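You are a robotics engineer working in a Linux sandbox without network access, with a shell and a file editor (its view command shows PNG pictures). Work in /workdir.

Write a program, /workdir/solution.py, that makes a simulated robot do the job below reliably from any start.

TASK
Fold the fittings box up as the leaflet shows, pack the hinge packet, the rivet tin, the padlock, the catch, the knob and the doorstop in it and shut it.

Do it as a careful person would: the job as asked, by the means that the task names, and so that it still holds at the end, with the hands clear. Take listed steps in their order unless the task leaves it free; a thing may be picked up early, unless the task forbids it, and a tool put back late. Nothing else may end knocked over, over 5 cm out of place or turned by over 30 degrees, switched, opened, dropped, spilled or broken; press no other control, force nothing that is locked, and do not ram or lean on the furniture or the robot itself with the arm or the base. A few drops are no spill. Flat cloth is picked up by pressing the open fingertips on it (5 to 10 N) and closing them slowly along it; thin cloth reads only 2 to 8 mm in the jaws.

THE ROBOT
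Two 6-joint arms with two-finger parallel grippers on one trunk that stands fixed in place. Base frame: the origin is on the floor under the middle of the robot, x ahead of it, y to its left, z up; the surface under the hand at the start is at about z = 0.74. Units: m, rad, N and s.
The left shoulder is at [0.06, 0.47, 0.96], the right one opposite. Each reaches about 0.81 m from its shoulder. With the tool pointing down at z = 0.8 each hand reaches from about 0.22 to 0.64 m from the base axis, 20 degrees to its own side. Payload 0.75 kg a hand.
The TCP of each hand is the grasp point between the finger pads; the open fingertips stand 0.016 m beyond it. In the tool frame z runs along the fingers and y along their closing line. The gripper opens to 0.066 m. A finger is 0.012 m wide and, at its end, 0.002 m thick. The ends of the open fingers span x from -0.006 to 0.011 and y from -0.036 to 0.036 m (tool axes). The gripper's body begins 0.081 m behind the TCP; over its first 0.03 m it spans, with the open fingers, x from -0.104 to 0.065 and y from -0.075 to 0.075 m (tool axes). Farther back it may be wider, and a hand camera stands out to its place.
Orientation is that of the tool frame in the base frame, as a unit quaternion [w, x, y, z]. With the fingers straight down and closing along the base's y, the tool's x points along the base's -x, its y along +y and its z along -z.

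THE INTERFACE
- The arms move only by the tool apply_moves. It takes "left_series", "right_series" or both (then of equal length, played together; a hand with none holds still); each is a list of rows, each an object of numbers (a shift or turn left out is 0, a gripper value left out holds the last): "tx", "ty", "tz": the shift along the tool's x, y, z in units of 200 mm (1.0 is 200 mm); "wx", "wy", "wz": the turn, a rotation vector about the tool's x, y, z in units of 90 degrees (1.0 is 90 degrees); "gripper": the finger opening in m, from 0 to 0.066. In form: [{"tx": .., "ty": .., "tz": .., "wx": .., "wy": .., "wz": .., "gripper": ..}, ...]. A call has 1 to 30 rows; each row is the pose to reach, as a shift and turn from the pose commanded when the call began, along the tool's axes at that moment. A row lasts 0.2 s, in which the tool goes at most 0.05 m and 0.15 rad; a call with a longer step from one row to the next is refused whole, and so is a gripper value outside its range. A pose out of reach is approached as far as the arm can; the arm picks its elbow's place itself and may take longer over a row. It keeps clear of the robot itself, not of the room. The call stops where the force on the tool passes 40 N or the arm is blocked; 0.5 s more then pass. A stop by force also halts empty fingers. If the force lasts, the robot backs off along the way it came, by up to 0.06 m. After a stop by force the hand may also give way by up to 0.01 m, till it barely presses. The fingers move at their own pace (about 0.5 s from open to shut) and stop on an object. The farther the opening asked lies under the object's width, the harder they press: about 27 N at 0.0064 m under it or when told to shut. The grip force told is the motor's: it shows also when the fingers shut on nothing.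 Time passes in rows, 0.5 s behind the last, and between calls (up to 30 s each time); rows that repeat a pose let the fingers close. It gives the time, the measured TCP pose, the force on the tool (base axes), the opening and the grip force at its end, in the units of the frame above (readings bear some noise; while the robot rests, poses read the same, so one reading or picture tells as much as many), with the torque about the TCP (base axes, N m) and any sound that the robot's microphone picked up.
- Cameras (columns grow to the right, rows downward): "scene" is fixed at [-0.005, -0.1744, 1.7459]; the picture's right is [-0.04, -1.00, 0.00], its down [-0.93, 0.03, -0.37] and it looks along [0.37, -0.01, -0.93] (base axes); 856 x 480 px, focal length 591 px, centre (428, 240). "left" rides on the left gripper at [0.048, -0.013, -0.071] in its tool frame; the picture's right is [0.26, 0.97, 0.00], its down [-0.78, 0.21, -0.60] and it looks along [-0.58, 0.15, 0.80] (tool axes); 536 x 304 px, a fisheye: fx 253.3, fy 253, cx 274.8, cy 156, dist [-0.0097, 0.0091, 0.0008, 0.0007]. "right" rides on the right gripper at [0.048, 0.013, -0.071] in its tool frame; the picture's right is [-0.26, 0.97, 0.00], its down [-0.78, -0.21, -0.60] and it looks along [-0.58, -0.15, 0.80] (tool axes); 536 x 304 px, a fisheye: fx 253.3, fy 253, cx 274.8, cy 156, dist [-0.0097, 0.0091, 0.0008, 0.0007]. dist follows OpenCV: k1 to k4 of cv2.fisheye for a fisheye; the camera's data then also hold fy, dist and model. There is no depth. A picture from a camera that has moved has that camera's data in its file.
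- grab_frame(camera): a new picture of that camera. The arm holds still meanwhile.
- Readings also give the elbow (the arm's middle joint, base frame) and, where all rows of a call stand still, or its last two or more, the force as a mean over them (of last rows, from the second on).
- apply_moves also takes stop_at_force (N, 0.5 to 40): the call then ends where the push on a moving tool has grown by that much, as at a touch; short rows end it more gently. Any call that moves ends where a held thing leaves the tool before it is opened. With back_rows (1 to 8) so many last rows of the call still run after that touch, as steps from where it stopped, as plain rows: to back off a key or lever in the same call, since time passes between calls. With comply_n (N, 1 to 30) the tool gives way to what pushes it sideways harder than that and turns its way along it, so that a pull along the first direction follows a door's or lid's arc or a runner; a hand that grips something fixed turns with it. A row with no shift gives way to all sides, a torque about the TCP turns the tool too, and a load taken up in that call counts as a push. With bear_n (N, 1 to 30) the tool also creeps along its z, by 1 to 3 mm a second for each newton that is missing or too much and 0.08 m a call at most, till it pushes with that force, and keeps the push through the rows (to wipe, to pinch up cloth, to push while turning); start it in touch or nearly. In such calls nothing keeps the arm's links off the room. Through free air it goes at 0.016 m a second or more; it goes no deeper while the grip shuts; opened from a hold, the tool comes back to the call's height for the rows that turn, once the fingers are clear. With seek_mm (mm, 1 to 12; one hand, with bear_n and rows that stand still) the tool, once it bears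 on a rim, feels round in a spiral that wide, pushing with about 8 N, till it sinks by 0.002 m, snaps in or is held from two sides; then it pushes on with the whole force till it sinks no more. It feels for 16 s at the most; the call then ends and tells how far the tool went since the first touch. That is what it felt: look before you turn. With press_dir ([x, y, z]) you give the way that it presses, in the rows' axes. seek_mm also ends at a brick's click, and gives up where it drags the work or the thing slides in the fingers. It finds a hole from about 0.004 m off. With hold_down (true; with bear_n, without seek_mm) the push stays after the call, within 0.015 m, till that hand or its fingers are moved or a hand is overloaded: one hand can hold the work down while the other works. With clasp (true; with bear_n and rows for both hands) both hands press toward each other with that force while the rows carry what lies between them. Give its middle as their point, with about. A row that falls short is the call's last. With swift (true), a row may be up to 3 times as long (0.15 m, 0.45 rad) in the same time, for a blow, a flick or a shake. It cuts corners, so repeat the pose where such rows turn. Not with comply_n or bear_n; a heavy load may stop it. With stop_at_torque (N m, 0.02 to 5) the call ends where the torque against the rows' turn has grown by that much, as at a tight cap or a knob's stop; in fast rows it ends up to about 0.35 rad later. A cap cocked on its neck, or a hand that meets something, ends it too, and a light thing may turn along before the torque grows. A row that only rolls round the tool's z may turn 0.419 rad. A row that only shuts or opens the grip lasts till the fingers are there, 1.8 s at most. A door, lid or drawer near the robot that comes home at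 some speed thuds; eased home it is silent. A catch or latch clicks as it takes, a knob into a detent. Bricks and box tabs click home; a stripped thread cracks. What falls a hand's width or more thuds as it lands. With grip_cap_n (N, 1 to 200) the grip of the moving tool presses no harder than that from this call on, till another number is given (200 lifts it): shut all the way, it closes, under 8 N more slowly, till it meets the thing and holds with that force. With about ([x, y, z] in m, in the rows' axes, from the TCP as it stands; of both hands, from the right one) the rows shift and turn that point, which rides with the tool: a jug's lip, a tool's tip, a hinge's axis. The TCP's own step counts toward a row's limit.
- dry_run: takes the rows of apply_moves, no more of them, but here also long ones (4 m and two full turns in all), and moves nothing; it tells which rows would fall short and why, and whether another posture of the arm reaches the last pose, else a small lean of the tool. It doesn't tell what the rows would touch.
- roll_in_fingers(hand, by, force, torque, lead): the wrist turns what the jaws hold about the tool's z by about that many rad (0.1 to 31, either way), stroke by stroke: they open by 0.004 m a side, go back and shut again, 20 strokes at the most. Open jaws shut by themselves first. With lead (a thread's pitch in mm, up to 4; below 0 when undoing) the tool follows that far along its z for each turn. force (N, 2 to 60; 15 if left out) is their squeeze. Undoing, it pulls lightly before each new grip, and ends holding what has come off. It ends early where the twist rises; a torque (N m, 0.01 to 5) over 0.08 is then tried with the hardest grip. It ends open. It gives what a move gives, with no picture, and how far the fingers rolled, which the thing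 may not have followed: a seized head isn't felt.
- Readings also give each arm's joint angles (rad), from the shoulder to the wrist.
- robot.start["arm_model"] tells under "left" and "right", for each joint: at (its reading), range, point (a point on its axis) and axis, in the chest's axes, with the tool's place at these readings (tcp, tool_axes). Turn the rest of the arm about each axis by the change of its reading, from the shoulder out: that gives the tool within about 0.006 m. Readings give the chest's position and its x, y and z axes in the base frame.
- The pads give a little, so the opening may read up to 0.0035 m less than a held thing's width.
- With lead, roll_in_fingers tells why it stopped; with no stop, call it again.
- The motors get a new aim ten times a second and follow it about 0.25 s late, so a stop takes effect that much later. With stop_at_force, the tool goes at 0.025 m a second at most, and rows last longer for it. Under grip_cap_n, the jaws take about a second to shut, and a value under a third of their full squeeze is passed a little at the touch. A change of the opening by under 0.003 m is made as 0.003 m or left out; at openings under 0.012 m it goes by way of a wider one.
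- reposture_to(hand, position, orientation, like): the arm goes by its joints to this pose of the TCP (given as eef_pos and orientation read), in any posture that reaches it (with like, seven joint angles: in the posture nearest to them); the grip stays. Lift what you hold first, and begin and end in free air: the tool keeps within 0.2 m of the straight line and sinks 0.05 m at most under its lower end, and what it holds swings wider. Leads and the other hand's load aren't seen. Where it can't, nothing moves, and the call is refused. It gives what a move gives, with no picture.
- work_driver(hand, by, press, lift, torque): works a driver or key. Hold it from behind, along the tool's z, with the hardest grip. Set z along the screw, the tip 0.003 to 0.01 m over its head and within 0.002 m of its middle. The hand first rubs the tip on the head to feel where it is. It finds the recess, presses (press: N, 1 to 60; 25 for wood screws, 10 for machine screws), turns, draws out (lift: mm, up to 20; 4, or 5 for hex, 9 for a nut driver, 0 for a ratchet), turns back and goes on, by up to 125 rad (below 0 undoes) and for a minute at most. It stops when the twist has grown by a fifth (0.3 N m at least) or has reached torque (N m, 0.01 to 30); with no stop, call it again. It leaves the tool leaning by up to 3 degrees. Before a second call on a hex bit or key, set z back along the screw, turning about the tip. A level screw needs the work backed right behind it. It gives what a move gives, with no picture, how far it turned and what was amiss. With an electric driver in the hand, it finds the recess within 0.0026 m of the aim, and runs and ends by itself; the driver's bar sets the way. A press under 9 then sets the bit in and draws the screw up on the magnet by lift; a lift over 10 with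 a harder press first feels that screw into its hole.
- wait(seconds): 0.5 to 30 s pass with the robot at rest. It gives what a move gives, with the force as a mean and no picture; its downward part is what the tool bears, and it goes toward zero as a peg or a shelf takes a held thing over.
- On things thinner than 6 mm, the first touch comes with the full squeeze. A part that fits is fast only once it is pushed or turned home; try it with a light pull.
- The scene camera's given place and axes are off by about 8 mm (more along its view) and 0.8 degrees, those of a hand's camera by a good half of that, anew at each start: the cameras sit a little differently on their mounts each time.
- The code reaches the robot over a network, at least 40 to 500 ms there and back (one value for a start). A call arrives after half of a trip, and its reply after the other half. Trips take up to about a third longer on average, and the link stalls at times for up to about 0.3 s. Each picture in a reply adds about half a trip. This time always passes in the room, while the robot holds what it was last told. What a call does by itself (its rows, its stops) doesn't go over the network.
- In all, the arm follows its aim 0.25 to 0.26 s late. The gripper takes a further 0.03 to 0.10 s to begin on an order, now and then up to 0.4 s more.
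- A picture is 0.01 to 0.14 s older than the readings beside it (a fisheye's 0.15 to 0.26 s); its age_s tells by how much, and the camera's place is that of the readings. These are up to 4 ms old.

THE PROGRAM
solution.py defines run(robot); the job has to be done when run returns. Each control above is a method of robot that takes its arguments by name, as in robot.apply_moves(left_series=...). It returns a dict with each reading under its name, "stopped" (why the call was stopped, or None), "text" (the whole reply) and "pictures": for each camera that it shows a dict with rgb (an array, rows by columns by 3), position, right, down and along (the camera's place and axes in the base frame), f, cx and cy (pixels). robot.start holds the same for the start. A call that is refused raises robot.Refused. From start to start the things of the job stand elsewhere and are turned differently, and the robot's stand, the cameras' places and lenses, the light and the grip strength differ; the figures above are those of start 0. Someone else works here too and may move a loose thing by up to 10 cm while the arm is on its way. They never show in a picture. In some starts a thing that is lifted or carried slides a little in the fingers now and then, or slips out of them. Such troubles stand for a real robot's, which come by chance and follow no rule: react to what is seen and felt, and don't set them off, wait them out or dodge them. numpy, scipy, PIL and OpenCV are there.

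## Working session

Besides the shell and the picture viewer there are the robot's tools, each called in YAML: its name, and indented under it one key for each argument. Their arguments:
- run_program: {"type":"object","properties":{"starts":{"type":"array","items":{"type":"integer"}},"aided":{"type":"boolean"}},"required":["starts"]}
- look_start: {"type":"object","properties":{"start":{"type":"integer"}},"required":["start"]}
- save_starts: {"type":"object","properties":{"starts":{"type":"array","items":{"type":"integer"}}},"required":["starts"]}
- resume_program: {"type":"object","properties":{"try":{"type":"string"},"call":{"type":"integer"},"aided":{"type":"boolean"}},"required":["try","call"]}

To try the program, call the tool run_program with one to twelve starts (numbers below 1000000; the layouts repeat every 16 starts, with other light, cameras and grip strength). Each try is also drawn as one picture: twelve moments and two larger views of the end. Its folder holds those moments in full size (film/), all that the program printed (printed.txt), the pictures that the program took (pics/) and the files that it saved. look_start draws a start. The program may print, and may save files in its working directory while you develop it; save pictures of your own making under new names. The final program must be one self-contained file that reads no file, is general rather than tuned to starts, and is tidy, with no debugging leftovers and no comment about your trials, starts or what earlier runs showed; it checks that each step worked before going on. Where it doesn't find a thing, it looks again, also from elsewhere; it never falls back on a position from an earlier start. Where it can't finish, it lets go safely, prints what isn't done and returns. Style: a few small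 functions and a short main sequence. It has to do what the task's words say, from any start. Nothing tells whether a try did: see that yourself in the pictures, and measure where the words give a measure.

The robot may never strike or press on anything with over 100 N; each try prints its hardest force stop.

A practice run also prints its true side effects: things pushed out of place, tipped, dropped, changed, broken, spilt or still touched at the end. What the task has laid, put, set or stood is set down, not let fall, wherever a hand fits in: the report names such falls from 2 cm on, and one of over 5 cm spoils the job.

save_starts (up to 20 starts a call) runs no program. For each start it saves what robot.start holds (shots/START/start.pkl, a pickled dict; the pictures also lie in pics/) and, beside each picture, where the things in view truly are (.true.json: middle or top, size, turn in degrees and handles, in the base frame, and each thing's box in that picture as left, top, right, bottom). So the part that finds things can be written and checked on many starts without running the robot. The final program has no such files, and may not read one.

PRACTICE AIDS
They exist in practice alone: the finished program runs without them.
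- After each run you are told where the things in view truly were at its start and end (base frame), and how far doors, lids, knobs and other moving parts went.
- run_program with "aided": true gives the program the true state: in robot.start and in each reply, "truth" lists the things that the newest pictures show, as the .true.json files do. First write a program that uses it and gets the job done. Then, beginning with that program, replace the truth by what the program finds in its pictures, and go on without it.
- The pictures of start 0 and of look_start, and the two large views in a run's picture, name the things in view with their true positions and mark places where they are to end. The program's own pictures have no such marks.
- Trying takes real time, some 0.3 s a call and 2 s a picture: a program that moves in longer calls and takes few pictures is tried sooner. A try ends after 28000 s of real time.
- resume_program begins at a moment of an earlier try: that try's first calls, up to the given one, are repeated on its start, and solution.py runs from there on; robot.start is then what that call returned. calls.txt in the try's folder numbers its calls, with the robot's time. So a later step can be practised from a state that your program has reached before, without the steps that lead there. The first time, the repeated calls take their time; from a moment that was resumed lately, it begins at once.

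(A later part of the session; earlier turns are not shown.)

```bash
cd /workdir; cat src/a_*.py src/b_*.py src/c_*.py
```

```text
"""Folds the fittings box, packs the six fittings in it and shuts it.

Lengths are in mm, forces in N and angles in degrees (joint angles in rad). The box's own frame has its origin on
the bench under the middle of its base, u toward the far side wall and v toward the front wall.
"""
import re
from collections import namedtuple
from itertools import cycle, product

import cv2
import numpy as np
from numpy.linalg import norm
from scipy.optimize import least_squares
from scipy.spatial import cKDTree
from scipy.spatial.transform import Rotation

BENCH = 740.0


class Failed(Exception):
    """A step could not be done."""


# ---------------------------------------------------------------- geometry

def vec(*values):
    return np.array(values, float)


UP = vec(0, 0, 1)


def unit(v):
    return v / (norm(v, axis=-1, keepdims=True) + 1e-12)


def ramp(x, start, end):
    return np.clip((x - start) / (end - start), 0, 1)


def rotation(vector):
    return cv2.Rodrigues(np.asarray(vector, float))[0]


def rotation_vector(R):
    return Rotation.from_matrix(R).as_rotvec()


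def about(axis, radians):
    R, j, k = np.eye(3), (axis + 1) % 3, (axis + 2) % 3
    R[j, j] = R[k, k] = np.cos(radians)
    R[k, j], R[j, k] = np.sin(radians), -np.sin(radians)
    return R


def yawed(degrees):
    return about(2, np.radians(degrees))


def tool(azimuth, lean):
    """Tool axes with the fingers leaning from straight down toward the azimuth and closing across it."""
    return yawed(azimuth) @ about(1, -np.radians(lean)) @ np.diag([-1., 1, -1])


def inside(polygon, points):
    x, y, a, b = points[:, :1], points[:, 1:2], polygon, np.roll(polygon, -1, 0)
    slope = (b[:, 0] - a[:, 0]) / (b[:, 1] - a[:, 1] + 1e-9)
    return (((a[:, 1] > y) != (b[:, 1] > y)) & (x < a[:, 0] + (y - a[:, 1]) * slope)).sum(1) % 2 == 1


# ---------------------------------------------------------------- the box

Panel = namedtuple('Panel', 'parent hinge axis outline')
SKIN = 1.5  # half the card's thickness; the hinges lie half way through it


def mirrored(points, su=1, sv=1):
    return np.array(points, float)[::su * sv] * (su, sv)


def symmetric(*half):
    return np.vstack([half, mirrored(half, -1)])


def make_panels():
    """The blank's panels, each after its parent, with counter-clockwise outlines."""
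    panels = {
        'base': Panel(None, (0, 0), (1, 0), symmetric((96.4, -74.1), (96.4, 74.1))),
        'front': Panel('base', (0, 74.1), (1, 0), symmetric((97.7, 74.1), (97.7, 125.2))),
        'top': Panel('front', (0, 125.2), (1, 0), symmetric((93.7, 125.2), (93.7, 131.9))),
        'inner': Panel('top', (0, 131.9), (1, 0),
                       symmetric((93.7, 131.9), (90.8, 180), (71, 180), (69, 183), (38, 183), (36, 180))),
        'back': Panel('base', (0, -74.1), (-1, 0), symmetric((96.3, -125), (96.3, -74.1))),
        'lid': Panel('back', (0, -125), (-1, 0), symmetric((92.3, -263.3), (92.3, -125))),
        'flap': Panel('lid', (0, -263.3), (-1, 0), symmetric((75.7, -306.1), (87.7, -263.3)))}
    side = [(96.4, -70.7), (147.8, -70.7), (147.8, 70.7), (96.4, 70.7)]
    ear = [(99.4, 70.7), (145.9, 70.7), (145.9, 110), (136, 129.7), (99.4, 129.7)]
    wing = [(92.3, -131), (92.3, -257), (135.5, -241), (135.5, -178), (121, -152.5), (112, -142.5), (101, -134)]
    for s, name in ((1, 'far'), (-1, 'near')):
        panels[name + ' side'] = Panel('base', (96.4 * s, 0), (0, -s), mirrored(side, s))
        panels[name + ' front ear'] = Panel(name + ' side', (0, 70.7), (1, 0), mirrored(ear, s))
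        panels[name + ' back ear'] = Panel(name + ' side', (0, -70.7), (-1, 0), mirrored(ear, s, -1))
        panels[name + ' wing'] = Panel('lid', (92.3 * s, 0), (0, -s), mirrored(wing, s))
    return panels


PANELS = make_panels()
INDEX = {name: i for i, name in enumerate(PANELS)}
SLOTS = [mirrored([(35, 65.2), (35, 69.7), (71, 69.7), (71, 65.2)], s) for s in (1, -1)]


def sample_borders(step=4):
    """Points on the panels' borders: place, direction, panel, and the hinge there (0 at a cut edge)."""
    rows = []
    for i, outline in [*enumerate(p.outline for p in PANELS.values()), *((0, slot) for slot in SLOTS)]:
        for a, b in zip(outline, np.roll(outline, -1, 0)):
            n, t = int(norm(b - a) / step), unit(b - a)
            points = a + np.outer((np.arange(n) + 0.5) / max(n, 1), b - a)
            hinge = np.zeros(n)
            for k, other in enumerate(PANELS.values()):
                hinge[inside(other.outline, points + 0.3 * vec(t[1], -t[0])) & (k != i)] = max(i, k)
            rows += [(*p, 0, *t, 0, i, h) for p, h in zip(points, hinge) if n > 1]
    rows = np.array(rows)
    return rows[:, :3], rows[:, 3:6], rows[:, 6].astype(int), rows[:, 7].astype(int)


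BORDER, BORDER_DIR, BORDER_PANEL, BORDER_HINGE = sample_borders()
RIM, OUTLINE, FLUTES = range(3)  # edges in a picture: a face ends, the card ends, or its cut edge is in view
GRID = vec(*product(range(-145, 150, 10), range(-303, 190, 10), [0]))
FACE_PANEL, FACE = zip(*((i, point) for i, p in enumerate(PANELS.values()) for point in GRID[inside(p.outline, GRID)]))


def hinges_of(scan):
    """The hinges that a scan names. Those that move together share one key."""
    return [str(name) for key in scan for name in np.atleast_1d(key)]


class Box:
    """Where the box lies, and how far each of its hinges is bent."""

    def __init__(self, x, y, yaw=0, angles=None):
        self.place, self.angles = vec(x, y, yaw), dict(angles or {})

    @property
    def axes(self):
        return yawed(self.place[2])

    def point(self, p):
        return vec(*self.place[:2], BENCH) + np.asarray(p, float) @ self.axes.T

    def local(self, p):
        return (p - vec(*self.place[:2], BENCH)) @ self.axes

    def angle(self, name):
        return self.angles.get(name, 0) if isinstance(name, str) else [*map(self.angle, name)]

    def bent(self, angles):
        return Box(*self.place, {**self.angles, **angles})

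    def variants(self, scan):
        """The box at each combination of the angles to try for some hinges."""
        options = [[*angles] or [self.angle(key)] for key, angles in scan.items()]
        return [self.bent(dict(zip(hinges_of(scan), np.hstack([[], *angles])))) for angles in product(*options)]

    def frames(self):
        """Each panel's axes and origin in the box's frame."""
        R, t = [np.eye(3)], [UP * SKIN]
        for name, panel in list(PANELS.items())[1:]:
            turn = rotation(vec(*panel.axis, 0) * np.radians(self.angle(name)))
            hinge, k = vec(*panel.hinge, 0), INDEX[panel.parent]
            R.append(R[k] @ turn)
            t.append(t[k] + R[k] @ (hinge - turn @ hinge))
        return np.array(R), np.array(t)

    def on(self, panel, p, angles):
        """Where a point of the flat blank gets to with its panel at these angles, and that panel's axes."""
        R, t = self.bent(angles).frames()
        return R[INDEX[panel]] @ vec(*p) + t[INDEX[panel]], R[INDEX[panel]]

    def carry(self, panels, points):
        R, t = self.frames()
        return self.point(np.einsum('nij,nj->ni', R[panels], points) + t[panels])

    def faces(self):
        return self.carry([*FACE_PANEL], vec(*FACE))

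    def surface(self):
        return np.vstack([self.carry(BORDER_PANEL, BORDER), self.faces()])

    def edges(self, eye):
        """The border points that an eye sees: their numbers, their places on the panels, and their kinds."""
        R, t = self.frames()
        eye = self.local(eye)
        eyes = np.einsum('kji,kj->ki', R, eye - t)
        sight = unit(eyes[BORDER_PANEL] - BORDER)
        outward = np.cross(BORDER_DIR, UP)
        away = unit(np.cross(BORDER_DIR, sight)) * np.sign(sight[:, 2:])
        sharp = np.abs([90] + [self.angle(name) for name in list(PANELS)[1:]])[BORDER_HINGE] > 35
        facing = (outward * sight).sum(1) * (BORDER_HINGE == 0) * (R[BORDER_PANEL, 2, 2] < 0.97)
        width = facing / norm(eyes[BORDER_PANEL] - BORDER, axis=1) * 2 * SKIN
        found = []
        for kind, shown, face, probe in ((RIM, sharp & (abs(sight[:, 2]) > 0.12), np.sign(sight[:, 2]), -outward),
                                         (OUTLINE, sharp, np.sign(away[:, 2]), away),
                                         (FLUTES, width > 0.009, 0 * width, outward)):
            ids = np.flatnonzero(shown)
            places, panel = BORDER[ids] + np.outer(face[ids] * SKIN, UP), BORDER_PANEL[ids]
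            probes = np.einsum('nij,nj->ni', R[panel], places + probe[ids]) + t[panel]
            clear = np.ones(len(ids), bool)
            for k, other in enumerate(PANELS.values()):
                p, level = (probes - t[k]) @ R[k], SKIN * np.sign(eyes[k, 2])
                behind = (p[:, 2] - level) * np.sign(level) < -0.5
                hits = p + (eyes[k] - p) * ((level - p[:, 2]) / (eyes[k, 2] - p[:, 2] + 1e-9))[:, None]
                backdrop = (kind == OUTLINE) & (abs(p[:, 2]) < abs(eyes[k, 2]))
                test = np.flatnonzero(clear & (panel != k) & (behind | backdrop))
                clear[test[inside(other.outline, hits[test])]] = False
            found.append((ids[clear], places[clear], np.full(clear.sum(), kind)))
        return [np.concatenate(part) for part in zip(*found)]
# ---------------------------------------------------------------- pictures

FINGER = vec((7, -0.5, 18), (7, 4, 18), (12, -0.5, -60), (13, 27, -30), (16, 44, -45), (16, 46, -75))


class View:
    """A picture, the camera that took it, and which of its pixels the robot doesn't hide."""

    def __init__(self, picture):
        u, _, v = np.linalg.svd(vec(picture['right'], picture['down'], picture['along']).T)
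        self.position, self.axes = self.told = 1000 * vec(*picture['position']), u @ v
        self.focal = vec(picture['f'], picture.get('fy', picture['f']))
        self.centre = vec(picture['cx'], picture['cy']) - 0.5
        self.fisheye, self.doubt = picture.get('dist'), (0.7, 0.004)  # doubt: of the camera's place and axes
        self.rgb = np.asarray(picture['rgb'], np.float32)
        red, green, blue = cv2.split(cv2.GaussianBlur(self.rgb, (0, 0), 0.7))
        self.bright = np.log(0.55 * red + 0.45 * green + 12)
        self.tan = np.log((red + green + 16) / (2 * blue + 16))
        self.colour = cv2.merge([self.bright, self.tan, np.log((red + 8) / (green + 8))])
        self.free = np.ones(red.shape, np.uint8)
        if self.fisheye is not None:
            rows, columns = np.indices(red.shape)
            self.free[np.hypot(columns - self.centre[0], rows - self.centre[1]) > 1.04 * self.focal[0]] = 0

    def adjust(self, error):
        self.position, self.axes = self.position + error[:3], self.axes @ rotation(error[3:])

    def stretch(self, angle):
        return 1 + sum(k * angle ** (2 * i + 2) for i, k in enumerate(self.fisheye))

    def pixels(self, points, error=np.zeros(6)):
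        p = (points - self.position - error[:3]) @ self.axes @ rotation(error[3:])
        if self.fisheye is None:
            return p[..., :2] / np.maximum(p[..., 2:], 1) * self.focal + self.centre
        angle = np.arctan2(norm(p[..., :2], axis=-1, keepdims=True), p[..., 2:])
        return unit(p[..., :2]) * angle * self.stretch(angle) * self.focal + self.centre

    def rays(self, pixels):
        m = (np.asarray(pixels, float) - self.centre) / self.focal
        radius = norm(m, axis=-1, keepdims=True)
        angle = np.arctan(radius) if self.fisheye is None else radius / self.stretch(radius / self.stretch(radius))
        return np.concatenate([unit(m) * np.sin(angle), np.cos(angle)], -1) @ self.axes.T

    def on_level(self, pixels, z):
        rays = self.rays(pixels)
        return self.position + rays * (z - self.position[2]) / np.minimum(rays[..., 2:], -1e-3)

    @staticmethod
    def sample(image, pixels, mode=cv2.INTER_LINEAR):
        grid = pixels.astype(np.float32).reshape(len(pixels), -1, 2)
        return cv2.remap(image, grid, None, mode).reshape(pixels.shape[:-1] + image.shape[2:])

    def shows(self, pixels):
        return self.sample(self.free, pixels, cv2.INTER_NEAREST) > 0

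    def hull(self, points):
        return cv2.convexHull(np.clip(self.pixels(points), -3000, 3000).round().astype(np.int32))

    def hide(self, points):
        cv2.fillConvexPoly(self.free, self.hull(points), 0)

    def hide_fingers(self, position, axes, width):
        for side in (1, -1):
            corners = (np.vstack([FINGER, FINGER * (-1, 1, 1)]) + (0, width / 2, 0)) * (1, side, 1)
            self.hide(position + np.vstack([corners, *((corners + c) / 2 for c in corners)]) @ axes.T)

    def hide_balls(self, balls):
        ring = vec(*((np.cos(a), np.sin(a)) for a in np.arange(0, 6.2, 0.5)))
        for *centre, radius in balls:
            sight = unit(centre - self.position)
            if sight @ self.axes[:, 2] > 0.3:
                across = unit(np.cross(sight, self.axes[:, 0]))
                self.hide(centre + 1.15 * radius * ring @ vec(across, np.cross(sight, across)))

    def strays(self, points, error):
        """How many of some points that should show card are less tan than most of them are."""
        pixels = self.pixels(points, error)
        tan = self.sample(self.tan, pixels)[self.shows(pixels)]
        return ramp(np.median(tan) - tan, 0.05, 0.12).sum() if len(tan) else 0

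    def steps(self, pixels, normals, tangents, reach, kinds, level):
        """Offsets and strengths of what looks like each point's kind of edge, across that edge."""
        offsets = np.arange(-reach - 2, reach + 2.01, 0.5)
        grid = pixels[:, None] + normals[:, None] * offsets[:, None]
        seen = self.shows(grid)

        def fall(image):
            v = sum(self.sample(image, grid + unit(tangents)[:, None] * d) for d in (-1.2, 0, 1.2)) / 3
            return (v[:, 2:-6] + v[:, 3:-5] - v[:, 5:-3] - v[:, 6:-2]) / 2
        light, fluted = fall(self.bright), kinds == FLUTES
        s = np.where(kinds[:, None] == OUTLINE, 2 * fall(self.tan), np.where(level[:, None], light, 0.7 * abs(light)))
        if fluted.any():
            rows = vec(*(self.sample(self.bright, grid[fluted] + tangents[fluted, None] * d) for d in range(-6, 7, 2)))
            ripple = abs(rows[:-2] - 2 * rows[1:-1] + rows[2:])
            s[fluted] = cv2.GaussianBlur(np.median(ripple, 0), (15, 1), 3)[:, 4:-4] - 0.03
        seen = seen[:, :-8] & seen[:, 8:]
        a, b, c = s[:, :-2], s[:, 1:-1], s[:, 2:]
        peak = (b >= a) & (b > c) & (b > 0.035) & seen[:, :-2] & seen[:, 2:]
        where = offsets[5:-5] + 0.25 * (a - c) / np.minimum(a - 2 * b + c, -1e-6)
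        return np.where(peak, where, 0), np.where(peak, np.minimum(b / 0.2, 1), 0)


Fit = namedtuple('Fit', 'box cameras spread score share')


def fit_box(box, views, shift=4, hinges=None, scales=(6, 4, 2.5, 1.5, 1)):
    """Fits the box's place, some of its hinges and the cameras' errors to the edges in the pictures.

    shift and hinges tell how unsure each is; scales are the pixel distances over which edges attract.
    """
    hinges = hinges or {}
    own = 3 + len(hinges)
    sigma = np.r_[shift, shift, shift / 3, list(hinges.values()), np.repeat([view.doubt for view in views], 3)]

    def state(x):
        x = x * sigma
        bent = {name: box.angle(name) + change for name, change in zip(hinges, x[3:])}
        return Box(*box.place + x[:3], {**box.angles, **bent}), x[own:].reshape(-1, 6)

    def measure(k, view, x, scale):
        now, errors = state(x)
        ids, places, kinds = now.edges(view.position + errors[k, :3])
        keep = view.shows(view.pixels(now.carry(BORDER_PANEL[ids], places), errors[k]))
        ids, places, kinds = ids[keep], places[keep], kinds[keep]
        if not len(ids):
            return np.zeros((0, len(x))), *np.zeros((2, 0, 4 * int(2 * scale + 2) - 1)), np.zeros(0)

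        def project(x, nudge=0):
            moved, errors = state(x)
            return view.pixels(moved.carry(BORDER_PANEL[ids], places + nudge), errors[k])
        pixels = project(x)
        along = project(x, 0.1 * BORDER_DIR[ids]) - pixels
        normals = unit(along[:, ::-1] * (1, -1))
        normals *= np.sign(((project(x, 0.1 * np.cross(BORDER_DIR[ids], UP)) - pixels) * normals).sum(1))[:, None]
        slopes = np.zeros((len(ids), len(x)))
        for j in [*range(own), *range(own + 6 * k, own + 6 * k + 6)]:
            slopes[:, j] = ((project(x + 1e-3 * np.eye(len(x))[j]) - pixels) * normals).sum(1) * 1e3
        level = (now.frames()[0][BORDER_PANEL[ids], 2, 2] > 0.97) & (BORDER_HINGE[ids] == 0)
        weights = np.minimum(norm(along, axis=1) * 13, 1) * vec(1, 0.5, 1.5)[kinds]
        return slopes, *view.steps(pixels, normals, 10 * along, int(2 * scale + 2), kinds, level), weights

    x = np.zeros(len(sigma))
    for scale in scales:
        slopes, offsets, strengths, weights = map(np.concatenate, zip(*(
            measure(k, view, x, scale) for k, view in enumerate(views))))
        change = np.zeros(len(x))
        for _ in range(5):
            pull = strengths ** 2 * np.exp(-0.5 * ((offsets - (slopes @ change)[:, None]) / scale) ** 2)
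            total = pull.sum(1)
            match = total / (total + 0.25)
            trust = match * weights / (2 * scale ** 2)
            information = slopes.T @ (slopes * trust[:, None]) + np.eye(len(x))
            change = np.linalg.solve(information, slopes.T @ (trust * (pull * offsets).sum(1) / (total + 1e-9)) - x)
        x = x + change
    spread = np.linalg.inv(information) * np.outer(sigma, sigma)
    box, errors = state(x)
    stray = sum(view.strays(box.faces(), error) for view, error in zip(views, errors))
    score = (match - 0.15) @ weights - x @ x / 2 - 0.8 * stray
    return Fit(box, errors, spread, score, match @ weights / (weights.sum() + 5))


def best(fits):
    return max(fits, key=lambda fit: fit.score)
```

```bash
cd /workdir; cat src/d_*.py src/e_*.py 
```

```text
# ---------------------------------------------------------------- the arms

OPEN = 66.0
TIP = vec(3.5, 0, 17.5)  # the middle of the fingertips in the tool's frame
UPPER_ARM, FOREARM, HAND, KINK = 305.94, 300.0, 199.7, 0.1974
FLANGE = vec((0, 0, 1), (0, 1, 0), (-1, 0, 0))
LIMITS = vec((-3.054, 3.054), (-1.815, 1.221), (0.035, 3.106), (-3.054, 3.054), (-1.832, 2.199), (-3.054, 3.054))
FRICTION = vec(3, 14, 8, 4, 4, 4) / 1000  # rad by which each joint lags behind its command
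STIFFNESS = vec(73, 230, 250, 15, 37, 12) * 1000  # N mm per rad
LEVERS = vec(450, 450, 400, 150, 220, 90)  # mm that the hand sweeps per rad
SAG = vec(0, 34, 21, 0, 0, 0) / 1e6  # rad per mm of lever
FINGER_BALLS = vec((0, 1, 12, 7), (0, 4, 0, 9), (0, 8, -17, 14), (0, 12, -50, 26))
HAND_BALLS = vec((0, -55, -95, 26), (0, -20, -95, 28), (0, 20, -95, 28), (0, 55, -95, 26), (-78, 0, -100, 34),
                 (-45, 0, -105, 28), (50, 0, -80, 24), (0, 0, -135, 38), (0, 0, -170, 35))


class Goal(namedtuple('Goal', 'tip axes width push', defaults=(OPEN, np.zeros(3)))):
    """Where the fingertips are to be, how wide, and with what force they are to push there."""

    def shifted(self, by):
        return Goal(self.tip + by, self.axes, self.width)

    def raised(self, by):
        return self.shifted(UP * by)

    def backed(self, by):
        return self.shifted(-self.axes[:, 2] * by)

    def eased(self):
        return self.raised(0)

    def opened(self, width):
        return self._replace(width=width)

    def pushing(self, force):
        return self._replace(push=self.push + force)


def at(box, p, axes, width=OPEN, finger=0, push=(0, 0, 0)):
    """The goal, given in the box's frame, that puts the lowest edge of the tips, or of one finger's, at a point."""
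    axes = box.axes @ axes
    corner = vec(-4.5 * np.clip(8 * axes[2, 0], -1, 1), finger * width / 2, 0)
    return Goal(box.point(p) - axes @ corner, axes, width, box.axes @ vec(*push))


class Arm:
    """One arm: its kinematics, its calibration, and the commands that make up for its soft joints."""

    def __init__(self, name, start):
        self.name, self.side = name, 1 if name == 'left' else -1
        self.mirror, self.shoulder = np.diag([1., -self.side, 1]), vec(60, 470 * self.side, 960)
        self.offsets, self.sense = np.zeros((2, 6))
        self.cargo, self.holding = np.zeros((0, 4)), None
        self.park = Goal(vec(300, 620 * self.side, 980), tool(-20 * self.side, 5))
        self.read(start)
        self.rest()
        self.command = self.told

    def read(self, reply):
        self.reading = vec(*reply[self.name + '_joint angles'])[[0, 1, 3, 4, 5, 6]]
        w, x, y, z = reply[self.name + '_orientation']
        self.width = float(np.clip(1000 * reply[self.name + '_grip_width'], 0, OPEN))
        self.told = 1000 * vec(*reply[self.name + '_eef_pos']), Rotation.from_quat([x, y, z, w]).as_matrix(), self.width
        self.joints = self.reading + self.offsets
        self.position, self.axes = self.correct(*self.told[:2], self.reading, self.offsets, np.zeros(6))
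        self.tip = self.position + self.axes @ TIP

    def rest(self):
        """Makes the measured pose the goal."""
        self.goal, self.target = Goal(self.tip, self.axes, self.width), self.joints
        self.load, self.bias = np.zeros((2, 6))
        self.steady = False  # whether the commands keep to the same side of the joints' friction

    def rebase(self):
        """Makes the measured pose the goal but keeps up the push, so that no error of place adds to it."""
        self.goal, self.bias = Goal(self.tip, self.axes, *self.goal[2:]), np.zeros(6)
        return self.goal

    def correct(self, position, axes, reading, offsets, mount):
        """The true pose of something on the hand, from the pose told and the errors of the joints and of its mount."""
        (p0, R0), (p1, R1) = self.forward(reading)[:2], self.forward(reading + offsets)[:2]
        return p1 + R1 @ (R0.T @ (position - p0) + mount[:3]), R1 @ R0.T @ axes @ rotation(mount[3:])

    def forward(self, q):
        """The tool's position and axes, and a point on each joint's axis and that axis."""
        turned = about(2, q[0])
        elbow = turned @ about(1, q[1] + KINK)[:, 2] * UPPER_ARM
        forearm = turned @ about(1, q[1] + q[2] - np.pi / 2)
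        wrist, rolled = elbow + forearm[:, 0] * FOREARM, forearm @ about(0, q[3])
        axes = rolled @ about(1, q[4]) @ about(0, q[5]) @ FLANGE
        points = self.shoulder + vec(0 * elbow, 0 * elbow, elbow, wrist, wrist, wrist) @ self.mirror
        turns = vec(UP, turned[:, 1], turned[:, 1], forearm[:, 0], rolled[:, 1], axes[:, 2]) @ self.mirror * -self.side
        axes = self.mirror @ axes @ self.mirror
        return points[3] + axes[:, 2] * HAND, axes, points, turns

    def solve(self, goal):
        """The joint angles for a goal, and by how many mm it could be missed and still be reached with ease."""
        wrist = self.mirror @ (goal.tip - goal.axes @ (TIP + UP * HAND) - self.shoulder)
        spare = UPPER_ARM + FOREARM - 2 - norm(wrist)
        span = norm(wrist) + min(spare, 0)
        heading = np.arctan2(wrist[1], wrist[0])
        pitch = np.arctan2(norm(wrist[:2]), wrist[2]) - KINK
        pitch -= np.arccos((UPPER_ARM ** 2 + span ** 2 - FOREARM ** 2) / (2 * UPPER_ARM * span))
        bend = np.pi + KINK - np.arccos((UPPER_ARM ** 2 + FOREARM ** 2 - span ** 2) / (2 * UPPER_ARM * FOREARM))
        L = (about(2, heading) @ about(1, pitch + bend - np.pi / 2)).T @ self.mirror @ goal.axes @ self.mirror @ FLANGE.T
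        q = vec(heading, pitch, bend, np.arctan2(L[1, 0], -L[2, 0]), np.arccos(np.clip(L[0, 0], -1, 1)),
                np.arctan2(L[0, 1], L[0, 2]))
        read = q - self.offsets
        return q, min(spare, 300 * min((read - LIMITS[:, 0]).min() - 0.03, (LIMITS[:, 1] - read).min() - 0.03,
                                       read[4] - 0.15, 2.4 - abs(read[3])))

    def ease(self, *goals):
        return min(self.solve(goal)[1] for goal in goals)

    def row(self, q, width, push=np.zeros(3)):
        """The pose to command so that the joints come to q, and push, against their sag and friction."""
        q = self.target + (q - self.target + np.pi) % (2 * np.pi) - np.pi
        position, axes, points, turns = self.forward(q)
        lever = np.cross(turns, position + axes @ TIP - points)
        load = lever @ push / STIFFNESS
        if not self.steady:
            self.sense = np.clip(self.sense + (q - self.target + load - self.load) / 0.003, -1, 1)
        self.target, self.load = q, load
        sag = -np.cross(turns, position - points)[:, 2] * SAG
        command = q - self.offsets - sag + FRICTION * self.sense + self.bias + load
        return *self.forward(np.clip(command, *(LIMITS + (0.015, -0.015)).T))[:2], width

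    def series(self, rows):
        """Rows as the robot takes them: relative to the pose last commanded."""
        origin, turn, _ = self.command
        return [dict(zip(('tx', 'ty', 'tz', 'wx', 'wy', 'wz', 'gripper'), map(float, (
            *(position - origin) @ turn / 200, *rotation_vector(turn.T @ axes) * 2 / np.pi,
            np.clip(width, 0, OPEN) / 1000)))) for position, axes, width in rows]

    def balls(self, q=None, width=None, whole=False):
        """Balls (x, y, z, radius) that fill the hand, what it holds and the forearm, or the whole arm."""
        position, axes, points, _ = self.forward(self.joints if q is None else q)
        finger = FINGER_BALLS + (0, (self.width if width is None else width) / 2, 0, 0)
        hand = np.vstack([finger, finger * (1, -1, 1, 1), HAND_BALLS, self.cargo])
        hand[:, :3] = position + hand[:, :3] @ axes.T
        links = [(*points[3] + (points[2] - points[3]) * t, 40) for t in (0, 0.2, 0.4, 0.6)]
        if whole:
            links += [(*points[2] + (end - points[2]) * t, 62) for end in points[[0, 3]] for t in (0, 0.2, 0.4)]
            links += [(*points[0] + (points[2] - points[0]) * t, 75) for t in (0, 0.2, 0.4)]
        return np.vstack([hand, links])


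def gap(balls, others):
    return (norm(balls[:, None, :3] - others[:, :3], axis=2) - balls[:, None, 3] - others[:, 3]).min()


def headroom(balls):
    """How far balls are from the bench and from the robot's trunk."""
    trunk = np.hypot(np.maximum(balls[:, 0] - 180, 0), np.maximum(balls[:, 2] - 870, 0))
    return np.minimum(trunk, balls[:, 2] - BENCH) - balls[:, 3]


# ---------------------------------------------------------------- finding things

CELL = 2.5
MAP = np.stack(np.meshgrid(np.arange(130, 800, CELL), np.arange(-720, 720, CELL), BENCH, indexing='ij'), -1)[:, :, 0]
Fitting = namedtuple('Fitting', 'shape width grip turns spot')


def block(length, width, low, high):
    return vec(*product((-length / 2, length / 2), (-width / 2, width / 2), (low, high)))


def disc(diameter, *heights):
    return vec(*((diameter / 2 * np.cos(a), diameter / 2 * np.sin(a), z) for a in np.arange(16) * np.pi / 8
                 for z in heights))


SHACKLE, RIDGE = block(24, 24, 5, 11) + (27, 0, 0), block(46, 18, 3, 16)
# Each fitting's corners, its width and what the jaws read across it, the turn after which it looks the same again
# (0 if round), and its spot in the box.
FITTINGS = {
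    'hinge packet': Fitting(block(79, 25, 0, 20), 25, 24, 180, (-52, -20)),
    'rivet tin': Fitting(disc(39, 0, 20), 39, 38, 0, (52, -33)),
    'padlock': Fitting(block(30, 34, 0, 16), 34, 33, 360, (-2, -25)),
    'catch': Fitting(np.vstack([block(46, 28, 0, 3), RIDGE]), 28, 18, 180, (52, 22)),
    'knob': Fitting(np.vstack([disc(20, 0), disc(30, 15, 21), disc(22, 24)]), 30, 26, 0, (-52, 41)),
    'doorstop': Fitting(np.vstack([disc(34, 0), disc(29, 22)]), 34, 29, 0, (-2, 37))}


def placed(shape, place):
    """A shape's points when it stands at (x, y, z, yaw)."""
    return shape @ yawed(place[3]).T + place[:3]


def grown(mask, by):
    return cv2.distanceTransform(np.uint8(~mask), cv2.DIST_L2, 5) <= by / CELL


def footprint(name):
    """Points that fill a fitting."""
    shape = np.vstack([FITTINGS[name].shape] + [SHACKLE] * (name == 'padlock'))
    return np.vstack([shape * t + corner * (1 - t) for corner in shape[::1 + len(shape) // 9] for t in (0.15, 0.3, 0.5, 1)])


def cell(points):
    return np.round((points[:, :2] - MAP[0, 0, :2]) / CELL).astype(int)


def cells(points):
    """The map's cells that points lie over."""
    mask, (i, j) = np.zeros(MAP.shape[:2], bool), cell(points).T
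    keep = (i >= 0) & (i < mask.shape[0]) & (j >= 0) & (j < mask.shape[1])
    mask[i[keep], j[keep]] = True
    return mask


def covered(view, points):
    """The map's cells that a surface, given by its points, hides in a view."""
    return ~grown(~grown(cells(view.on_level(view.pixels(points), BENCH)), 9), 9)


def search_box(view, box, hinges):
    """Finds the box anywhere on the bench, by its card being brighter and more tan than what surrounds it."""
    pixels = view.pixels(MAP)
    card, seen = view.sample(view.bright + 3 * np.minimum(view.tan, 0.7), pixels), view.shows(pixels)
    card = np.where(seen, np.clip(card - np.median(card[seen]), -0.5, 0.9), 0.2).astype(np.float32)
    guesses = []
    for yaw in range(-180, 180, 4):
        trial = Box(450, 0, yaw, box.angles)
        shape = covered(view, trial.surface())
        rim = grown(shape, 25) & ~shape
        left, top, width, height = cv2.boundingRect(np.uint8(rim))
        pattern = np.float32(shape / shape.sum() - rim / rim.sum())[top:top + height, left:left + width]
        match = cv2.matchTemplate(cv2.copyMakeBorder(card, 40, 40, 40, 40, cv2.BORDER_CONSTANT), pattern, cv2.TM_CCORR)
        _, score, _, (column, row) = cv2.minMaxLoc(match)
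        trial.place[:2] += (vec(row - top, column - left) - 40) * CELL
        guesses.append((score, trial))
    guesses = [guess for _, guess in sorted(guesses, key=lambda g: -g[0])[:6]]
    return best(fit_box(guess, [view], 12, hinges, (8, 5, 3, 1.5, 1)) for guess in guesses)


def tints(colour):
    """How much each pixel looks like each fitting, from its colour against the bench's."""
    light, yellow, red = np.moveaxis(colour + np.float32((0, 0.22, 0.13)), -1, 0)
    grey = ramp(np.hypot(yellow, 1.5 * red), 0.23, 0.11)
    return {'hinge packet': ramp(yellow, -0.08, -0.2),
            'rivet tin': ramp(red, -0.03, -0.11) * ramp(abs(yellow - 0.07), 0.22, 0.14),
            'padlock': ramp(yellow - 2.6 * red, 0.15, 0.35) * ramp(yellow + 0.6 * light, 0.38, 0.52),
            'catch': grey * ramp(light, 0.05, 0.25),
            'knob': ramp(red, 0.5, 0.75),
            'doorstop': grey * ramp(light, -0.1, -0.25),
            'steel': grey}


def locate(view, name, place):
    """Fits a fitting's shape to a picture near a place. Gives the place and how well it fits, up to 1."""
    fitting = FITTINGS[name]
    ring = view.pixels(placed(np.vstack([disc(size, 0) for size in (60, 80, 100, 120)]), place))
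    if view.shows(ring).sum() < 10:
        return place, 0
    colours = view.sample(view.colour, ring)[view.shows(ring)]
    woody = colours[:, 2] >= np.percentile(colours[:, 2], 30)
    left, top, width, height = cv2.boundingRect(np.int32(np.clip(ring, 0, vec(*view.free.shape[::-1]) - 1)))
    window = np.s_[top:top + height, left:left + width]
    tint, seen = tints(view.colour[window] - np.median(colours[woody], 0)), view.free[window] > 0
    own = np.maximum(tint[name], tint['catch'] * 0.8) if name in ('hinge packet', 'rivet tin') else tint[name]

    def area(shape, place):
        return cv2.fillConvexPoly(np.zeros(seen.shape, np.uint8), view.hull(placed(shape, place)) - (left, top), 1) > 0

    def shaded(place):
        return area(RIDGE, place) & ~area(RIDGE[1::2], place) if name == 'catch' else ~seen

    def overlap(place):
        body, dim = area(fitting.shape, place) & seen, shaded(place)
        total = (own - 0.45)[body & ~dim].sum() + 0.25 * own[body & dim].sum()
        return total + (tint['steel'][area(SHACKLE, place) & seen].sum() if name == 'padlock' else 0)

    for step in (8, 8, 4, 4, 2, 2, 1, 1, 0.5):
        place = max((place + vec(x, y, 0, 0) * step for x, y in product((0, -1, 1), repeat=2)), key=overlap)
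        turns = range(0, fitting.turns, 15) if step > 2 else vec(0, -2, 2) * step
        if fitting.turns:
            place = max((place + vec(0, 0, 0, turn) for turn in turns), key=overlap)
    whole = area(fitting.shape, place)
    body, rim = whole & seen, area(fitting.shape + 9 * unit(fitting.shape * (1, 1, 0)), place) & ~whole & seen
    if body.sum() < 0.5 * cv2.contourArea(view.hull(placed(fitting.shape, place))) or not rim.any():
        return place, 0
    body &= ~shaded(place)
    return place, min(own[body].mean(), 2.5 * tint[name][body].mean()) - 1.5 * max(own[rim].mean() - 0.1, 0)


def opened(mask, by):
    """A mask without its parts that are narrower than twice some length."""
    return grown(~grown(~mask, by), by)


def around(image):
    """The mean of a map between 25 and 50 mm from each cell."""
    outer, inner = (cv2.blur(np.float32(image), (size, size)) for size in (41, 21))
    return (41 ** 2 * outer - 21 ** 2 * inner) / (41 ** 2 - 21 ** 2)


def find_boards(white):
    """Points on each leaflet's board and stand. A board leans back by 30 degrees from its lower edge."""
    sheets = np.uint8(grown(~grown(~grown(white, 3), 7), 11))
    for outline in cv2.findContours(sheets, cv2.RETR_EXTERNAL, cv2.CHAIN_APPROX_NONE)[0]:
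        if cv2.contourArea(outline) * CELL ** 2 < 8000:
            continue
        corners = MAP[tuple(cv2.approxPolyDP(cv2.convexHull(outline), 2, True)[:, 0, ::-1].T)]
        edges = [(a, b) for a, b in zip(corners, np.roll(corners, -1, 0)) if abs(unit(b - a)[1]) > 0.9]
        a, b = min(edges, key=lambda edge: (edge[0] + edge[1])[0] - norm(edge[1] - edge[0]) / 2, default=corners[:2])
        a, b = sorted((a, b), key=lambda end: abs(end[1]))
        along = unit(b - a)
        back = np.cross(along, UP) * np.sign(along[1])
        foot = np.linspace(a - 5 * along, a + (max(norm(b - a), 418) + 5) * along, 54)
        yield from (foot + back * d + UP * 1.73 * d for d in range(0, 155, 4))
        yield from (foot[[0, -1]] + back * d + UP * z for d in range(0, 200, 8) for z in range(0, int(1.7 * d), 8))


class Room:
    """The bench as a picture shows it: where it is bare, the leaflets' boards and the clutter of other things."""

    def __init__(self, view, box):
        pixels, card = view.pixels(MAP), covered(view, box.surface())
        colour, seen = view.sample(view.colour, pixels), view.shows(pixels)
        self.view, self.wood = view, np.median(colour[grown(card, 60) & ~grown(card, 12) & seen], 0)
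        light, yellow, red = cv2.split(cv2.GaussianBlur(colour, (0, 0), 1.2) - self.wood)
        white = seen & (light > 0.1) & (np.hypot(yellow + 0.2, 2 * red + 0.24) < 0.12)
        self.boards = np.vstack([MAP[-1, -1], *find_boards(white)])
        self.hidden = ~seen | covered(view, self.boards)
        plain = (np.hypot(*np.gradient(light)) < 0.045) & (np.hypot(yellow, 2 * red) < 0.13)
        _, patches, sizes, _ = cv2.connectedComponentsWithStats(np.uint8(opened(plain & ~self.hidden & ~card, 12)))
        self.bare = (patches > 0) & (sizes[patches, cv2.CC_STAT_AREA] * CELL ** 2 > 8000)
        outline = cv2.convexHull(np.argwhere(self.bare)[:, ::-1])
        self.bench = cv2.fillConvexPoly(np.zeros(seen.shape, np.uint8), outline, 1) > 0
        self.clutter = opened(~(plain | grown(card | self.hidden, 10) | grown(~self.bench, 8)), 4)

    def solids(self, places):
        """Points on the boards and on all clutter but the fittings at these places."""
        fittings = [covered(self.view, placed(footprint(name), place)) for name, place in places.items()]
        others = opened(self.clutter & ~grown(np.any([self.clutter & False, *fittings], 0), 12), 5)
        feet = MAP[::3, ::3][others[::3, ::3]]
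        points = np.vstack([feet + UP * z for z in (8, 22, 36, 50)] + [self.boards[:1]])
        behind = self.view.on_level(self.view.pixels(points), BENCH)
        return np.vstack([self.boards, points[View.sample(np.uint8(others), cell(behind)[:, ::-1]) > 0]])

    def crop(self, view, but):
        """Hides all that a view shows beside the bench, but for a thing given by its points."""
        points = view.on_level(np.indices(view.free.shape[::-1]).T.reshape(-1, 2), BENCH)
        spots = np.clip(cell(points)[:, ::-1], -9, 9999).reshape(*view.free.shape, 2)
        bench = view.sample(np.uint8(grown(self.bench, 8)), spots, cv2.INTER_NEAREST)
        view.free &= cv2.dilate(cv2.fillConvexPoly(bench, view.hull(but), 1), np.ones((15, 15)))
        return view

    def find(self, name, view):
        """Searches a view of the bench for a fitting. Gives its place and how well it fits."""
        pixels = view.pixels(MAP + UP * 15)
        colour, hidden = view.sample(view.colour, pixels), ~view.shows(pixels) | covered(view, self.boards)
        colour -= self.wood if view is self.view else np.median(colour[self.bare & ~hidden], 0)
        colour[..., 0] -= cv2.medianBlur(np.uint8(np.clip(colour[..., 0] * 80 + 128, 0, 255)), 41) / 80 - 1.6
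        tint = tints(colour)[name] * ~hidden
        crowd = around(np.maximum(self.clutter, 0.5 * (~self.bench | self.hidden)))
        hope = (cv2.GaussianBlur(tint, (0, 0), 4) - around(tint)) * (1 - crowd) * grown(self.bench, 25)
        found = [(None, 0)]
        for _ in range(4):
            peak = np.unravel_index(hope.argmax(), hope.shape)
            if hope[peak] > 0.1:
                place, score = locate(view, name, vec(*MAP[peak], 0))
                found.append((place, score * (1 - crowd[peak])))
            hope[grown(cells(MAP[peak][None]), 35)] = 0
        dbg(found=found[1:])
        return max(found, key=lambda pair: pair[1])
```

```bash
cd /workdir; cat src/f_*.py src/g_*.py 
```

```text
# ---------------------------------------------------------------- moving

def between(a, b, t):
    """The pose that lies a part t of the way from pose a to pose b."""
    return a[0] + (b[0] - a[0]) * t, a[1] @ rotation(rotation_vector(a[1].T @ b[1]) * t)


def strides(a, b, step, turn):
    """How many steps of some length and turn lie between two poses."""
    return max(norm(b[0] - a[0]) / step, norm(rotation_vector(a[1].T @ b[1])) / turn)


def paced(rows):
    """Each arm's rows, with more put in wherever a step would be longer than the robot allows."""
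    result = {arm: [arm.command] for arm in rows}
    for moment in zip(*rows.values()):
        legs = [(series, series[-1], row) for series, row in zip(result.values(), moment)]
        count = 1 + int(max(strides(a, b, 48, 0.145) for _, a, b in legs))
        for series, a, b in legs:
            series += [(*between(a, b, (k + 1) / count), b[2]) for k in range(count)]
    return {arm: series[1:] for arm, series in result.items()}


class Rig:
    """Moves the two arms."""

    def __init__(self, robot):
        self.robot, self.reply, self.clicks = robot, robot.start, 0
        self.left, self.right = self.arms = Arm('left', robot.start), Arm('right', robot.start)

    def other(self, arm):
        return self.right if arm is self.left else self.left

    def call(self, control, **arguments):
        try:
            reply = getattr(self.robot, control)(**arguments)
        except self.robot.Refused as refusal:
            raise Failed(f'a call was refused: {refusal}')
        self.clicks += ''.join(re.findall('heard.*', reply['text'])).count('click')
        if 'time_s' in reply:
            self.reply = reply
            for arm in self.arms:
                arm.read(reply)
        return reply

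    def wait(self, seconds):
        self.call('wait', seconds=seconds)

    def anchor(self, arm):
        """Sends the last command as an absolute pose, since the rows only ever tell the way on from it."""
        x, y, z, w = Rotation.from_matrix(arm.command[1]).as_quat().tolist()
        self.call('reposture_to', hand=arm.name, position=(arm.command[0] / 1000).tolist(), orientation=[w, x, y, z],
                  like=self.reply[arm.name + '_joint angles'])

    def play(self, rows, **options):
        """Sends rows for one arm or both, 30 at a time."""
        while any(rows.values()):
            rows = paced(rows)
            reply = self.call('apply_moves', **options, **{
                arm.name + '_series': arm.series(series[:30]) for arm, series in rows.items()})
            ended = re.search(r'(?:stopped in|out of reach.*?) row (\d+)', reply['text'])
            done, count = int(ended.group(1)) if ended else 30, max(map(len, rows.values()))
            for arm, series in rows.items():
                arm.command = series[:done][-1]
            if 'now the measured one' in reply['text']:
                rows = {arm: rows.get(arm, [arm.command] * count) for arm in self.arms}
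                for arm in self.arms:
                    arm.command = arm.told
            if 'left the tool' in (reply['stopped'] or '') and not any(len(arm.cargo) for arm in self.arms):
                done = max(done - 1, 1)  # it was only card that slid out of a pinch
            elif reply['stopped'] or ended:
                for arm in self.arms:
                    arm.rest()
                raise Failed(reply['stopped'] or 'a pose was out of reach')
            rows = {arm: series[done:] for arm, series in rows.items()}

    def move(self, arm, *goals, also=(), step=25, turn=0.11, hold=0, **options):
        """Moves in straight lines through the goals, and the other arm in step with it through its own."""
        paths = {arm: goals, self.other(arm): also} if also else {arm: goals}
        rows = {mover: [] for mover in paths}
        for k in range(len(goals)):
            legs = {mover: (mover.goal, path[min(k, len(path) - 1)]) for mover, path in paths.items()}
            count = max(max(strides(a, b, step, turn), norm(b.push - a.push) / 6, 1) for a, b in legs.values())
            for mover, (a, b) in legs.items():
                for t in np.linspace(0, 1, int(count + 1.99))[1:]:
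                    q = mover.solve(Goal(*between(a, b, t)))[0]
                    rows[mover].append(mover.row(q, b.width, a.push + (b.push - a.push) * t))
                mover.goal = b
        self.play({mover: series + series[-1:] * hold for mover, series in rows.items()}, **options)

    def grip(self, arm, width, rows=4, **options):
        self.move(arm, arm.goal.opened(width), hold=rows - 1, **options)

    def settle(self, arm, tolerance=1.5):
        """Corrects the command, by a few newtons at most, until the fingertips have got to their goal."""
        limit = 6 * LEVERS / STIFFNESS
        for _ in range(3):
            if norm(arm.tip - arm.goal.tip) < tolerance:
                return
            error = np.where(abs(arm.target - arm.joints) > 0.0015, arm.target - arm.joints, 0)
            arm.bias = np.clip(arm.bias + error * np.where(np.sign(error) * arm.sense > 0.5, 1, 0.5), -limit, limit)
            arm.sense = np.where(error, np.sign(error), arm.sense)
            self.move(arm, arm.goal)

    def route(self, arm, goal, obstacles):
        """Joint angles to pass on the way to a goal: the shortest of some raised and widened ways that is clear."""
        tree, others = cKDTree(obstacles), self.other(arm).balls(whole=True)

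        def clearance(q, width):
            balls = arm.balls(q, width)
            room = min((tree.query(balls[:, :3])[0] - balls[:, 3]).min(), headroom(balls).min())
            return min(room, gap(balls, others) - 8), balls[0, :3]

        def via(end, height, shift=(0, 0)):
            tip = vec(*end.tip[:2] + vec(*shift) * (1, arm.side), max(end.tip[2], BENCH + height))
            return np.clip(arm.solve(end._replace(tip=tip))[0], *(LIMITS + (0.12, -0.12)).T + arm.offsets)

        def danger(way):
            worst = 0
            for k, (a, b) in enumerate(zip(way, way[1:])):
                for t in np.linspace(0, 1, int(abs(b - a) @ LEVERS / 30) + 2)[1:]:
                    clear, place = clearance(a + (b - a) * t, goal.width if k else arm.goal.width)
                    worst = max(worst, min(20, *(c - 3 + 0.2 * norm(place - p) for c, p in ends)) - clear)
            return worst

        first, last = arm.target, arm.solve(goal)[0]
        ends = clearance(first, arm.goal.width), clearance(last, goal.width)
        ways = [[first, first, last]] + [
            [first, via(arm.goal, height), via(arm.goal, height, shift), via(goal, height, shift), via(goal, height), last]
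            for height in (70, 110, 160, 220, 290) for shift in ((0, 0), (-50, 0), (0, 90), (-50, 180))]
        tried = []
        for way in sorted(ways, key=lambda way: (abs(np.diff(way, axis=0)) @ LEVERS).sum()):
            tried.append((danger(way), way))
            if not tried[-1][0]:
                break
        worst, way = min(tried, key=lambda pair: pair[0])
        dbg(route=(arm.name, len(tried), worst, [round(c) for c, _ in ends]))
        if worst > 25:
            raise Failed('no way is clear')
        return way

    def swing(self, arm, way, goal):
        """Moves by the joints along a way to a goal."""
        rows, arm.bias = [], np.zeros(6)
        for k, (a, b) in enumerate(zip(way, way[1:])):
            poses = [arm.forward(q)[:2] for q in np.linspace(a, b, 9)]
            pace = max(strides(*leg, 35, 0.125) for leg in zip(poses, poses[1:]))
            if pace > 0.005 or k == len(way) - 2:
                steps = np.linspace(a, b, int(max(8 * pace, abs(b - a).max() / 0.2)) + 2)[1:]
                rows += [arm.row(q, goal.width if k else arm.goal.width) for q in (*steps, b)]
        arm.goal = goal
        self.play({arm: rows})


# ---------------------------------------------------------------- looking

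Sighting = namedtuple('Sighting', 'arm reading told seen weight round')
ERRORS = np.r_[np.tile(np.repeat((0.05, 0.05, 6, 0.008), 3), 2), np.repeat((8, 0.014), 3)]
WIDE = (34, 24, 16, 10, 6, 4, 2.5, 1.5, 1)
ANY_ANGLE = range(1, 112, 9)
WALLS = ('far side', 'near side', 'far front ear', 'near front ear', 'front', 'top', 'inner')


class Job(Rig):
    """The robot, and what it knows of its own errors, the box, the fittings and the room."""

    def __init__(self, robot):
        super().__init__(robot)
        self.box, self.room, self.places, self.stowed = Box(0, 0), None, {}, set()
        self.solids, self.locked = np.zeros((1, 3)), False
        self.unsure = {}  # the hinges being worked on, and the angles that a mishap may leave them at
        self.errors, self.sightings, self.rounds = np.zeros(30), [], []

    def camera(self, arm, reading, told, errors):
        """The true pose of an arm's camera, or of the scene camera."""
        if arm is None:
            return told[0] + errors[24:27], told[1] @ rotation(errors[27:30])
        return arm.correct(*told, reading, *errors[12 * self.arms.index(arm):][:12].reshape(2, 6))

    def view(self, arm=None):
        """A new picture from an arm's camera, or from the scene camera."""
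        name = arm.name if arm else 'scene'
        view = View(self.call('grab_frame', camera=name)['pictures'][name])
        view.position, view.axes = self.camera(arm, arm and arm.reading, view.told, self.errors)
        if arm and arm.holding:
            view.doubt = 2, 0.02
        elif not self.sightings:
            view.doubt = 8, 0.014
        for each in self.arms:
            if each is arm:
                view.hide_fingers(arm.position, arm.axes, arm.width)
            else:
                view.hide_balls(each.balls(whole=True))
        return view

    def sight(self, arm=None):
        """Notes where a camera sees itself over the flat blank, and calibrates anew."""
        view = self.view(arm)
        view.doubt = 8, 0.05 if arm else 0.014
        fit = best(fit_box(self.box, [view], 0.01, scales=WIDE[k:]) for k in range(4))
        dbg(sight=(arm, view, fit))
        if fit.share < 0.36:
            return False
        error = fit.cameras[0]
        seen = self.box.local(view.position + error[:3]), self.box.axes.T @ view.axes @ rotation(error[3:])
        spread = fit.spread[3:, 3:] + np.diag(np.repeat((0.7, 0.003 if arm else 0.0005), 3) ** 2)
        weight = np.linalg.inv(np.linalg.cholesky(spread))
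        self.sightings.append(Sighting(arm, arm and arm.reading, view.told, seen, weight, len(self.rounds) - 1))
        self.calibrate()
        return True

    def calibrate(self):
        """Finds the errors, and the blank's place in each round, that agree best with all sightings."""
        def misfit(x):
            misses = [x[:30] / ERRORS]
            for s in self.sightings:
                position, axes = self.camera(s.arm, s.reading, s.told, x)
                box = Box(*x[30 + 3 * s.round:][:3])
                miss = s.weight @ np.r_[position - box.point(s.seen[0]), rotation_vector(s.seen[1].T @ box.axes.T @ axes)]
                misses.append(miss / (1 + miss @ miss / 50) ** 0.35)
            return np.concatenate(misses)
        scale = np.r_[ERRORS, np.tile((8, 8, 1), len(self.rounds))]
        x = least_squares(misfit, np.concatenate([self.errors, *self.rounds]), x_scale=scale, max_nfev=6).x
        dbg(misfit=misfit(x))
        self.errors, self.rounds = x[:30], list(x[30:].reshape(-1, 3))
        self.box.place = self.rounds[-1].copy()
        for arm, offsets in zip(self.arms, x[:24].reshape(2, 12)[:, :6]):
            arm.target, arm.offsets = arm.target + offsets - arm.offsets, offsets
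            arm.read(self.reply)
            position, axes = arm.forward(arm.target)[:2]
            arm.goal = arm.goal._replace(tip=position + axes @ TIP, axes=axes)

    def loose(self, doubt):
        """The hinges that may have moved since they were last seen."""
        return {name: doubt for name, angle in self.box.angles.items() if angle and not (self.locked and name in WALLS)}

    def look(self, *arms, scan=(), shift=4, views=()):
        """Fits the box anew to the hands' pictures. scan names the hinges to measure, and the angles to try."""
        views = [*views, *map(self.view, arms)]
        guesses, free = self.box.variants(dict(scan)), dict.fromkeys(hinges_of(scan), 7)
        loose = {**self.loose(3), **free}
        if len(guesses) > 3:
            rough = [fit_box(guess, views, shift, free, scales=(6, 2.5)) for guess in guesses]
            guesses = [fit.box for fit in sorted(rough, key=lambda fit: -fit.score)[:3]]
        fit = best(fit_box(guess, views, shift, loose, scales=(6, 3, 1.5, 1)) for guess in guesses)
        if fit.share < 0.33 or shift > 4:
            fit = best([fit, *(fit_box(fit.box, views, 12, loose, scales=WIDE[k:]) for k in range(4))])
        dbg(look=(arms, scan, fit))
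        if fit.share < 0.2:
            raise Failed('the box is not where it was expected')
        self.box = Box(*fit.box.place, {**self.box.angles, **{name: fit.box.angle(name) for name in free}})

    def packed(self, name):
        """Whether a fitting has been set down in the box, or has slipped out of the fingers into it."""
        place = self.box.local(self.places.get(name, np.zeros(4))[:3])
        return name in self.stowed or self.locked and (abs(place[:2]) < (92, 68)).all()

    def obstacles(self, but=None):
        """Points on everything that the arms must keep clear of."""
        fittings = [placed(footprint(name), place) for name, place in self.places.items() if name != but]
        return np.vstack([self.box.surface(), self.solids, *fittings])

    def travel(self, arm, goal):
        """Takes an arm to a goal through free air. The other one makes room unless it is holding the box."""
        if goal is not arm.park and not self.other(arm).holding:
            self.park(self.other(arm))
        if arm.ease(goal) < -3:
            raise Failed('a pose is out of reach')
        self.swing(arm, self.route(arm, goal, self.obstacles()), goal)

    def park(self, *arms):
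        for arm in arms or self.arms:
            if norm(arm.goal.tip - arm.park.tip) > 60:
                self.travel(arm, arm.park)


# ---------------------------------------------------------------- getting ready

def survey(job):
    """Finds the box, the room and the loose fittings in a picture of the whole bench."""
    job.park()
    for arm in job.arms:
        job.anchor(arm)
    view, loose = job.view(), job.loose(6)
    fit = best([search_box(view, job.box, loose), fit_box(job.box, [view], 6, loose)])
    for key, angles in job.unsure.items():
        free = dict.fromkeys(hinges_of([key]), 7)
        other = best(fit_box(guess, [view], 3, free, (4, 2, 1)) for guess in fit.box.variants({key: angles}))
        fit = best([fit, fit_box(other.box, [view], 6, loose)])
    if fit.share < 0.3:
        raise Failed('the box is not in sight')
    view.adjust(fit.cameras[0])
    job.box, job.room = fit.box, Room(view, fit.box)
    job.places = {name: place for name, place in job.places.items() if job.packed(name)}
    for name in FITTINGS.keys() - job.stowed:
        place, score = job.room.find(name, view)
        dbg(item=(name, place, score))
        if score > (0.6 if job.packed(name) else 0.4):
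            job.places[name] = place
    job.solids = job.room.solids(job.places)
    dbg(look=((), None, fit))


def viewpoint(job, arm, azimuth, lean, roll, target=None):
    """A free pose with this orientation from which the arm's camera looks at the box or a target, if there is one."""
    axes, solids = tool(azimuth * arm.side, lean) @ yawed(roll * arm.side), cKDTree(job.obstacles())
    for z, v, u in product((0, 50), (90, 0, 150, -90, -170), (0, -60, 60)):
        aim = job.box.point((u, v * arm.side - 50 * (arm is job.right), z)) if target is None else target + (u, 0, z)
        goal = Goal(aim - axes @ (-100, 0, 115), axes)
        q, ease = arm.solve(goal)
        balls = arm.balls(q)
        if ease > 20 and min((solids.query(balls[:, :3])[0] - balls[:, 3]).min(), headroom(balls).min()) > 40:
            return goal


def calibrate(job, orientations):
    """Calibrates both arms and the scene camera by looking at the flat blank from several sides."""
    survey(job)
    earlier = list(job.sightings)
    job.rounds.append(job.box.place.copy())
    try:
        job.sight()
        for arm in job.arms:
            for goal in filter(None, (viewpoint(job, arm, *orientation) for orientation in orientations)):
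                job.travel(arm, goal)
                job.sight(arm)
            if sum(sighting.arm is arm for sighting in job.sightings) < 2:
                raise Failed(f'the {arm.name} camera does not find the box')
        survey(job)
        if norm(job.box.place - job.rounds[-1]) > 6:
            raise Failed('the box has moved')
    except Failed:
        job.sightings = earlier
        job.rounds.pop()
        raise


def inspect(job):
    """Measures the hinges that were being worked on, from pictures taken all round."""
    views = [job.room.view]
    for arm, azimuth in product(job.arms, (-80, 0)):
        if goal := viewpoint(job, arm, azimuth, 10, 0):
            job.travel(arm, goal)
            views.append(job.view(arm))
    for key in [*job.unsure, *[*job.unsure][:-1]]:
        job.look(views=views, scan={key: [job.box.angle(key), *job.unsure[key]]})
```

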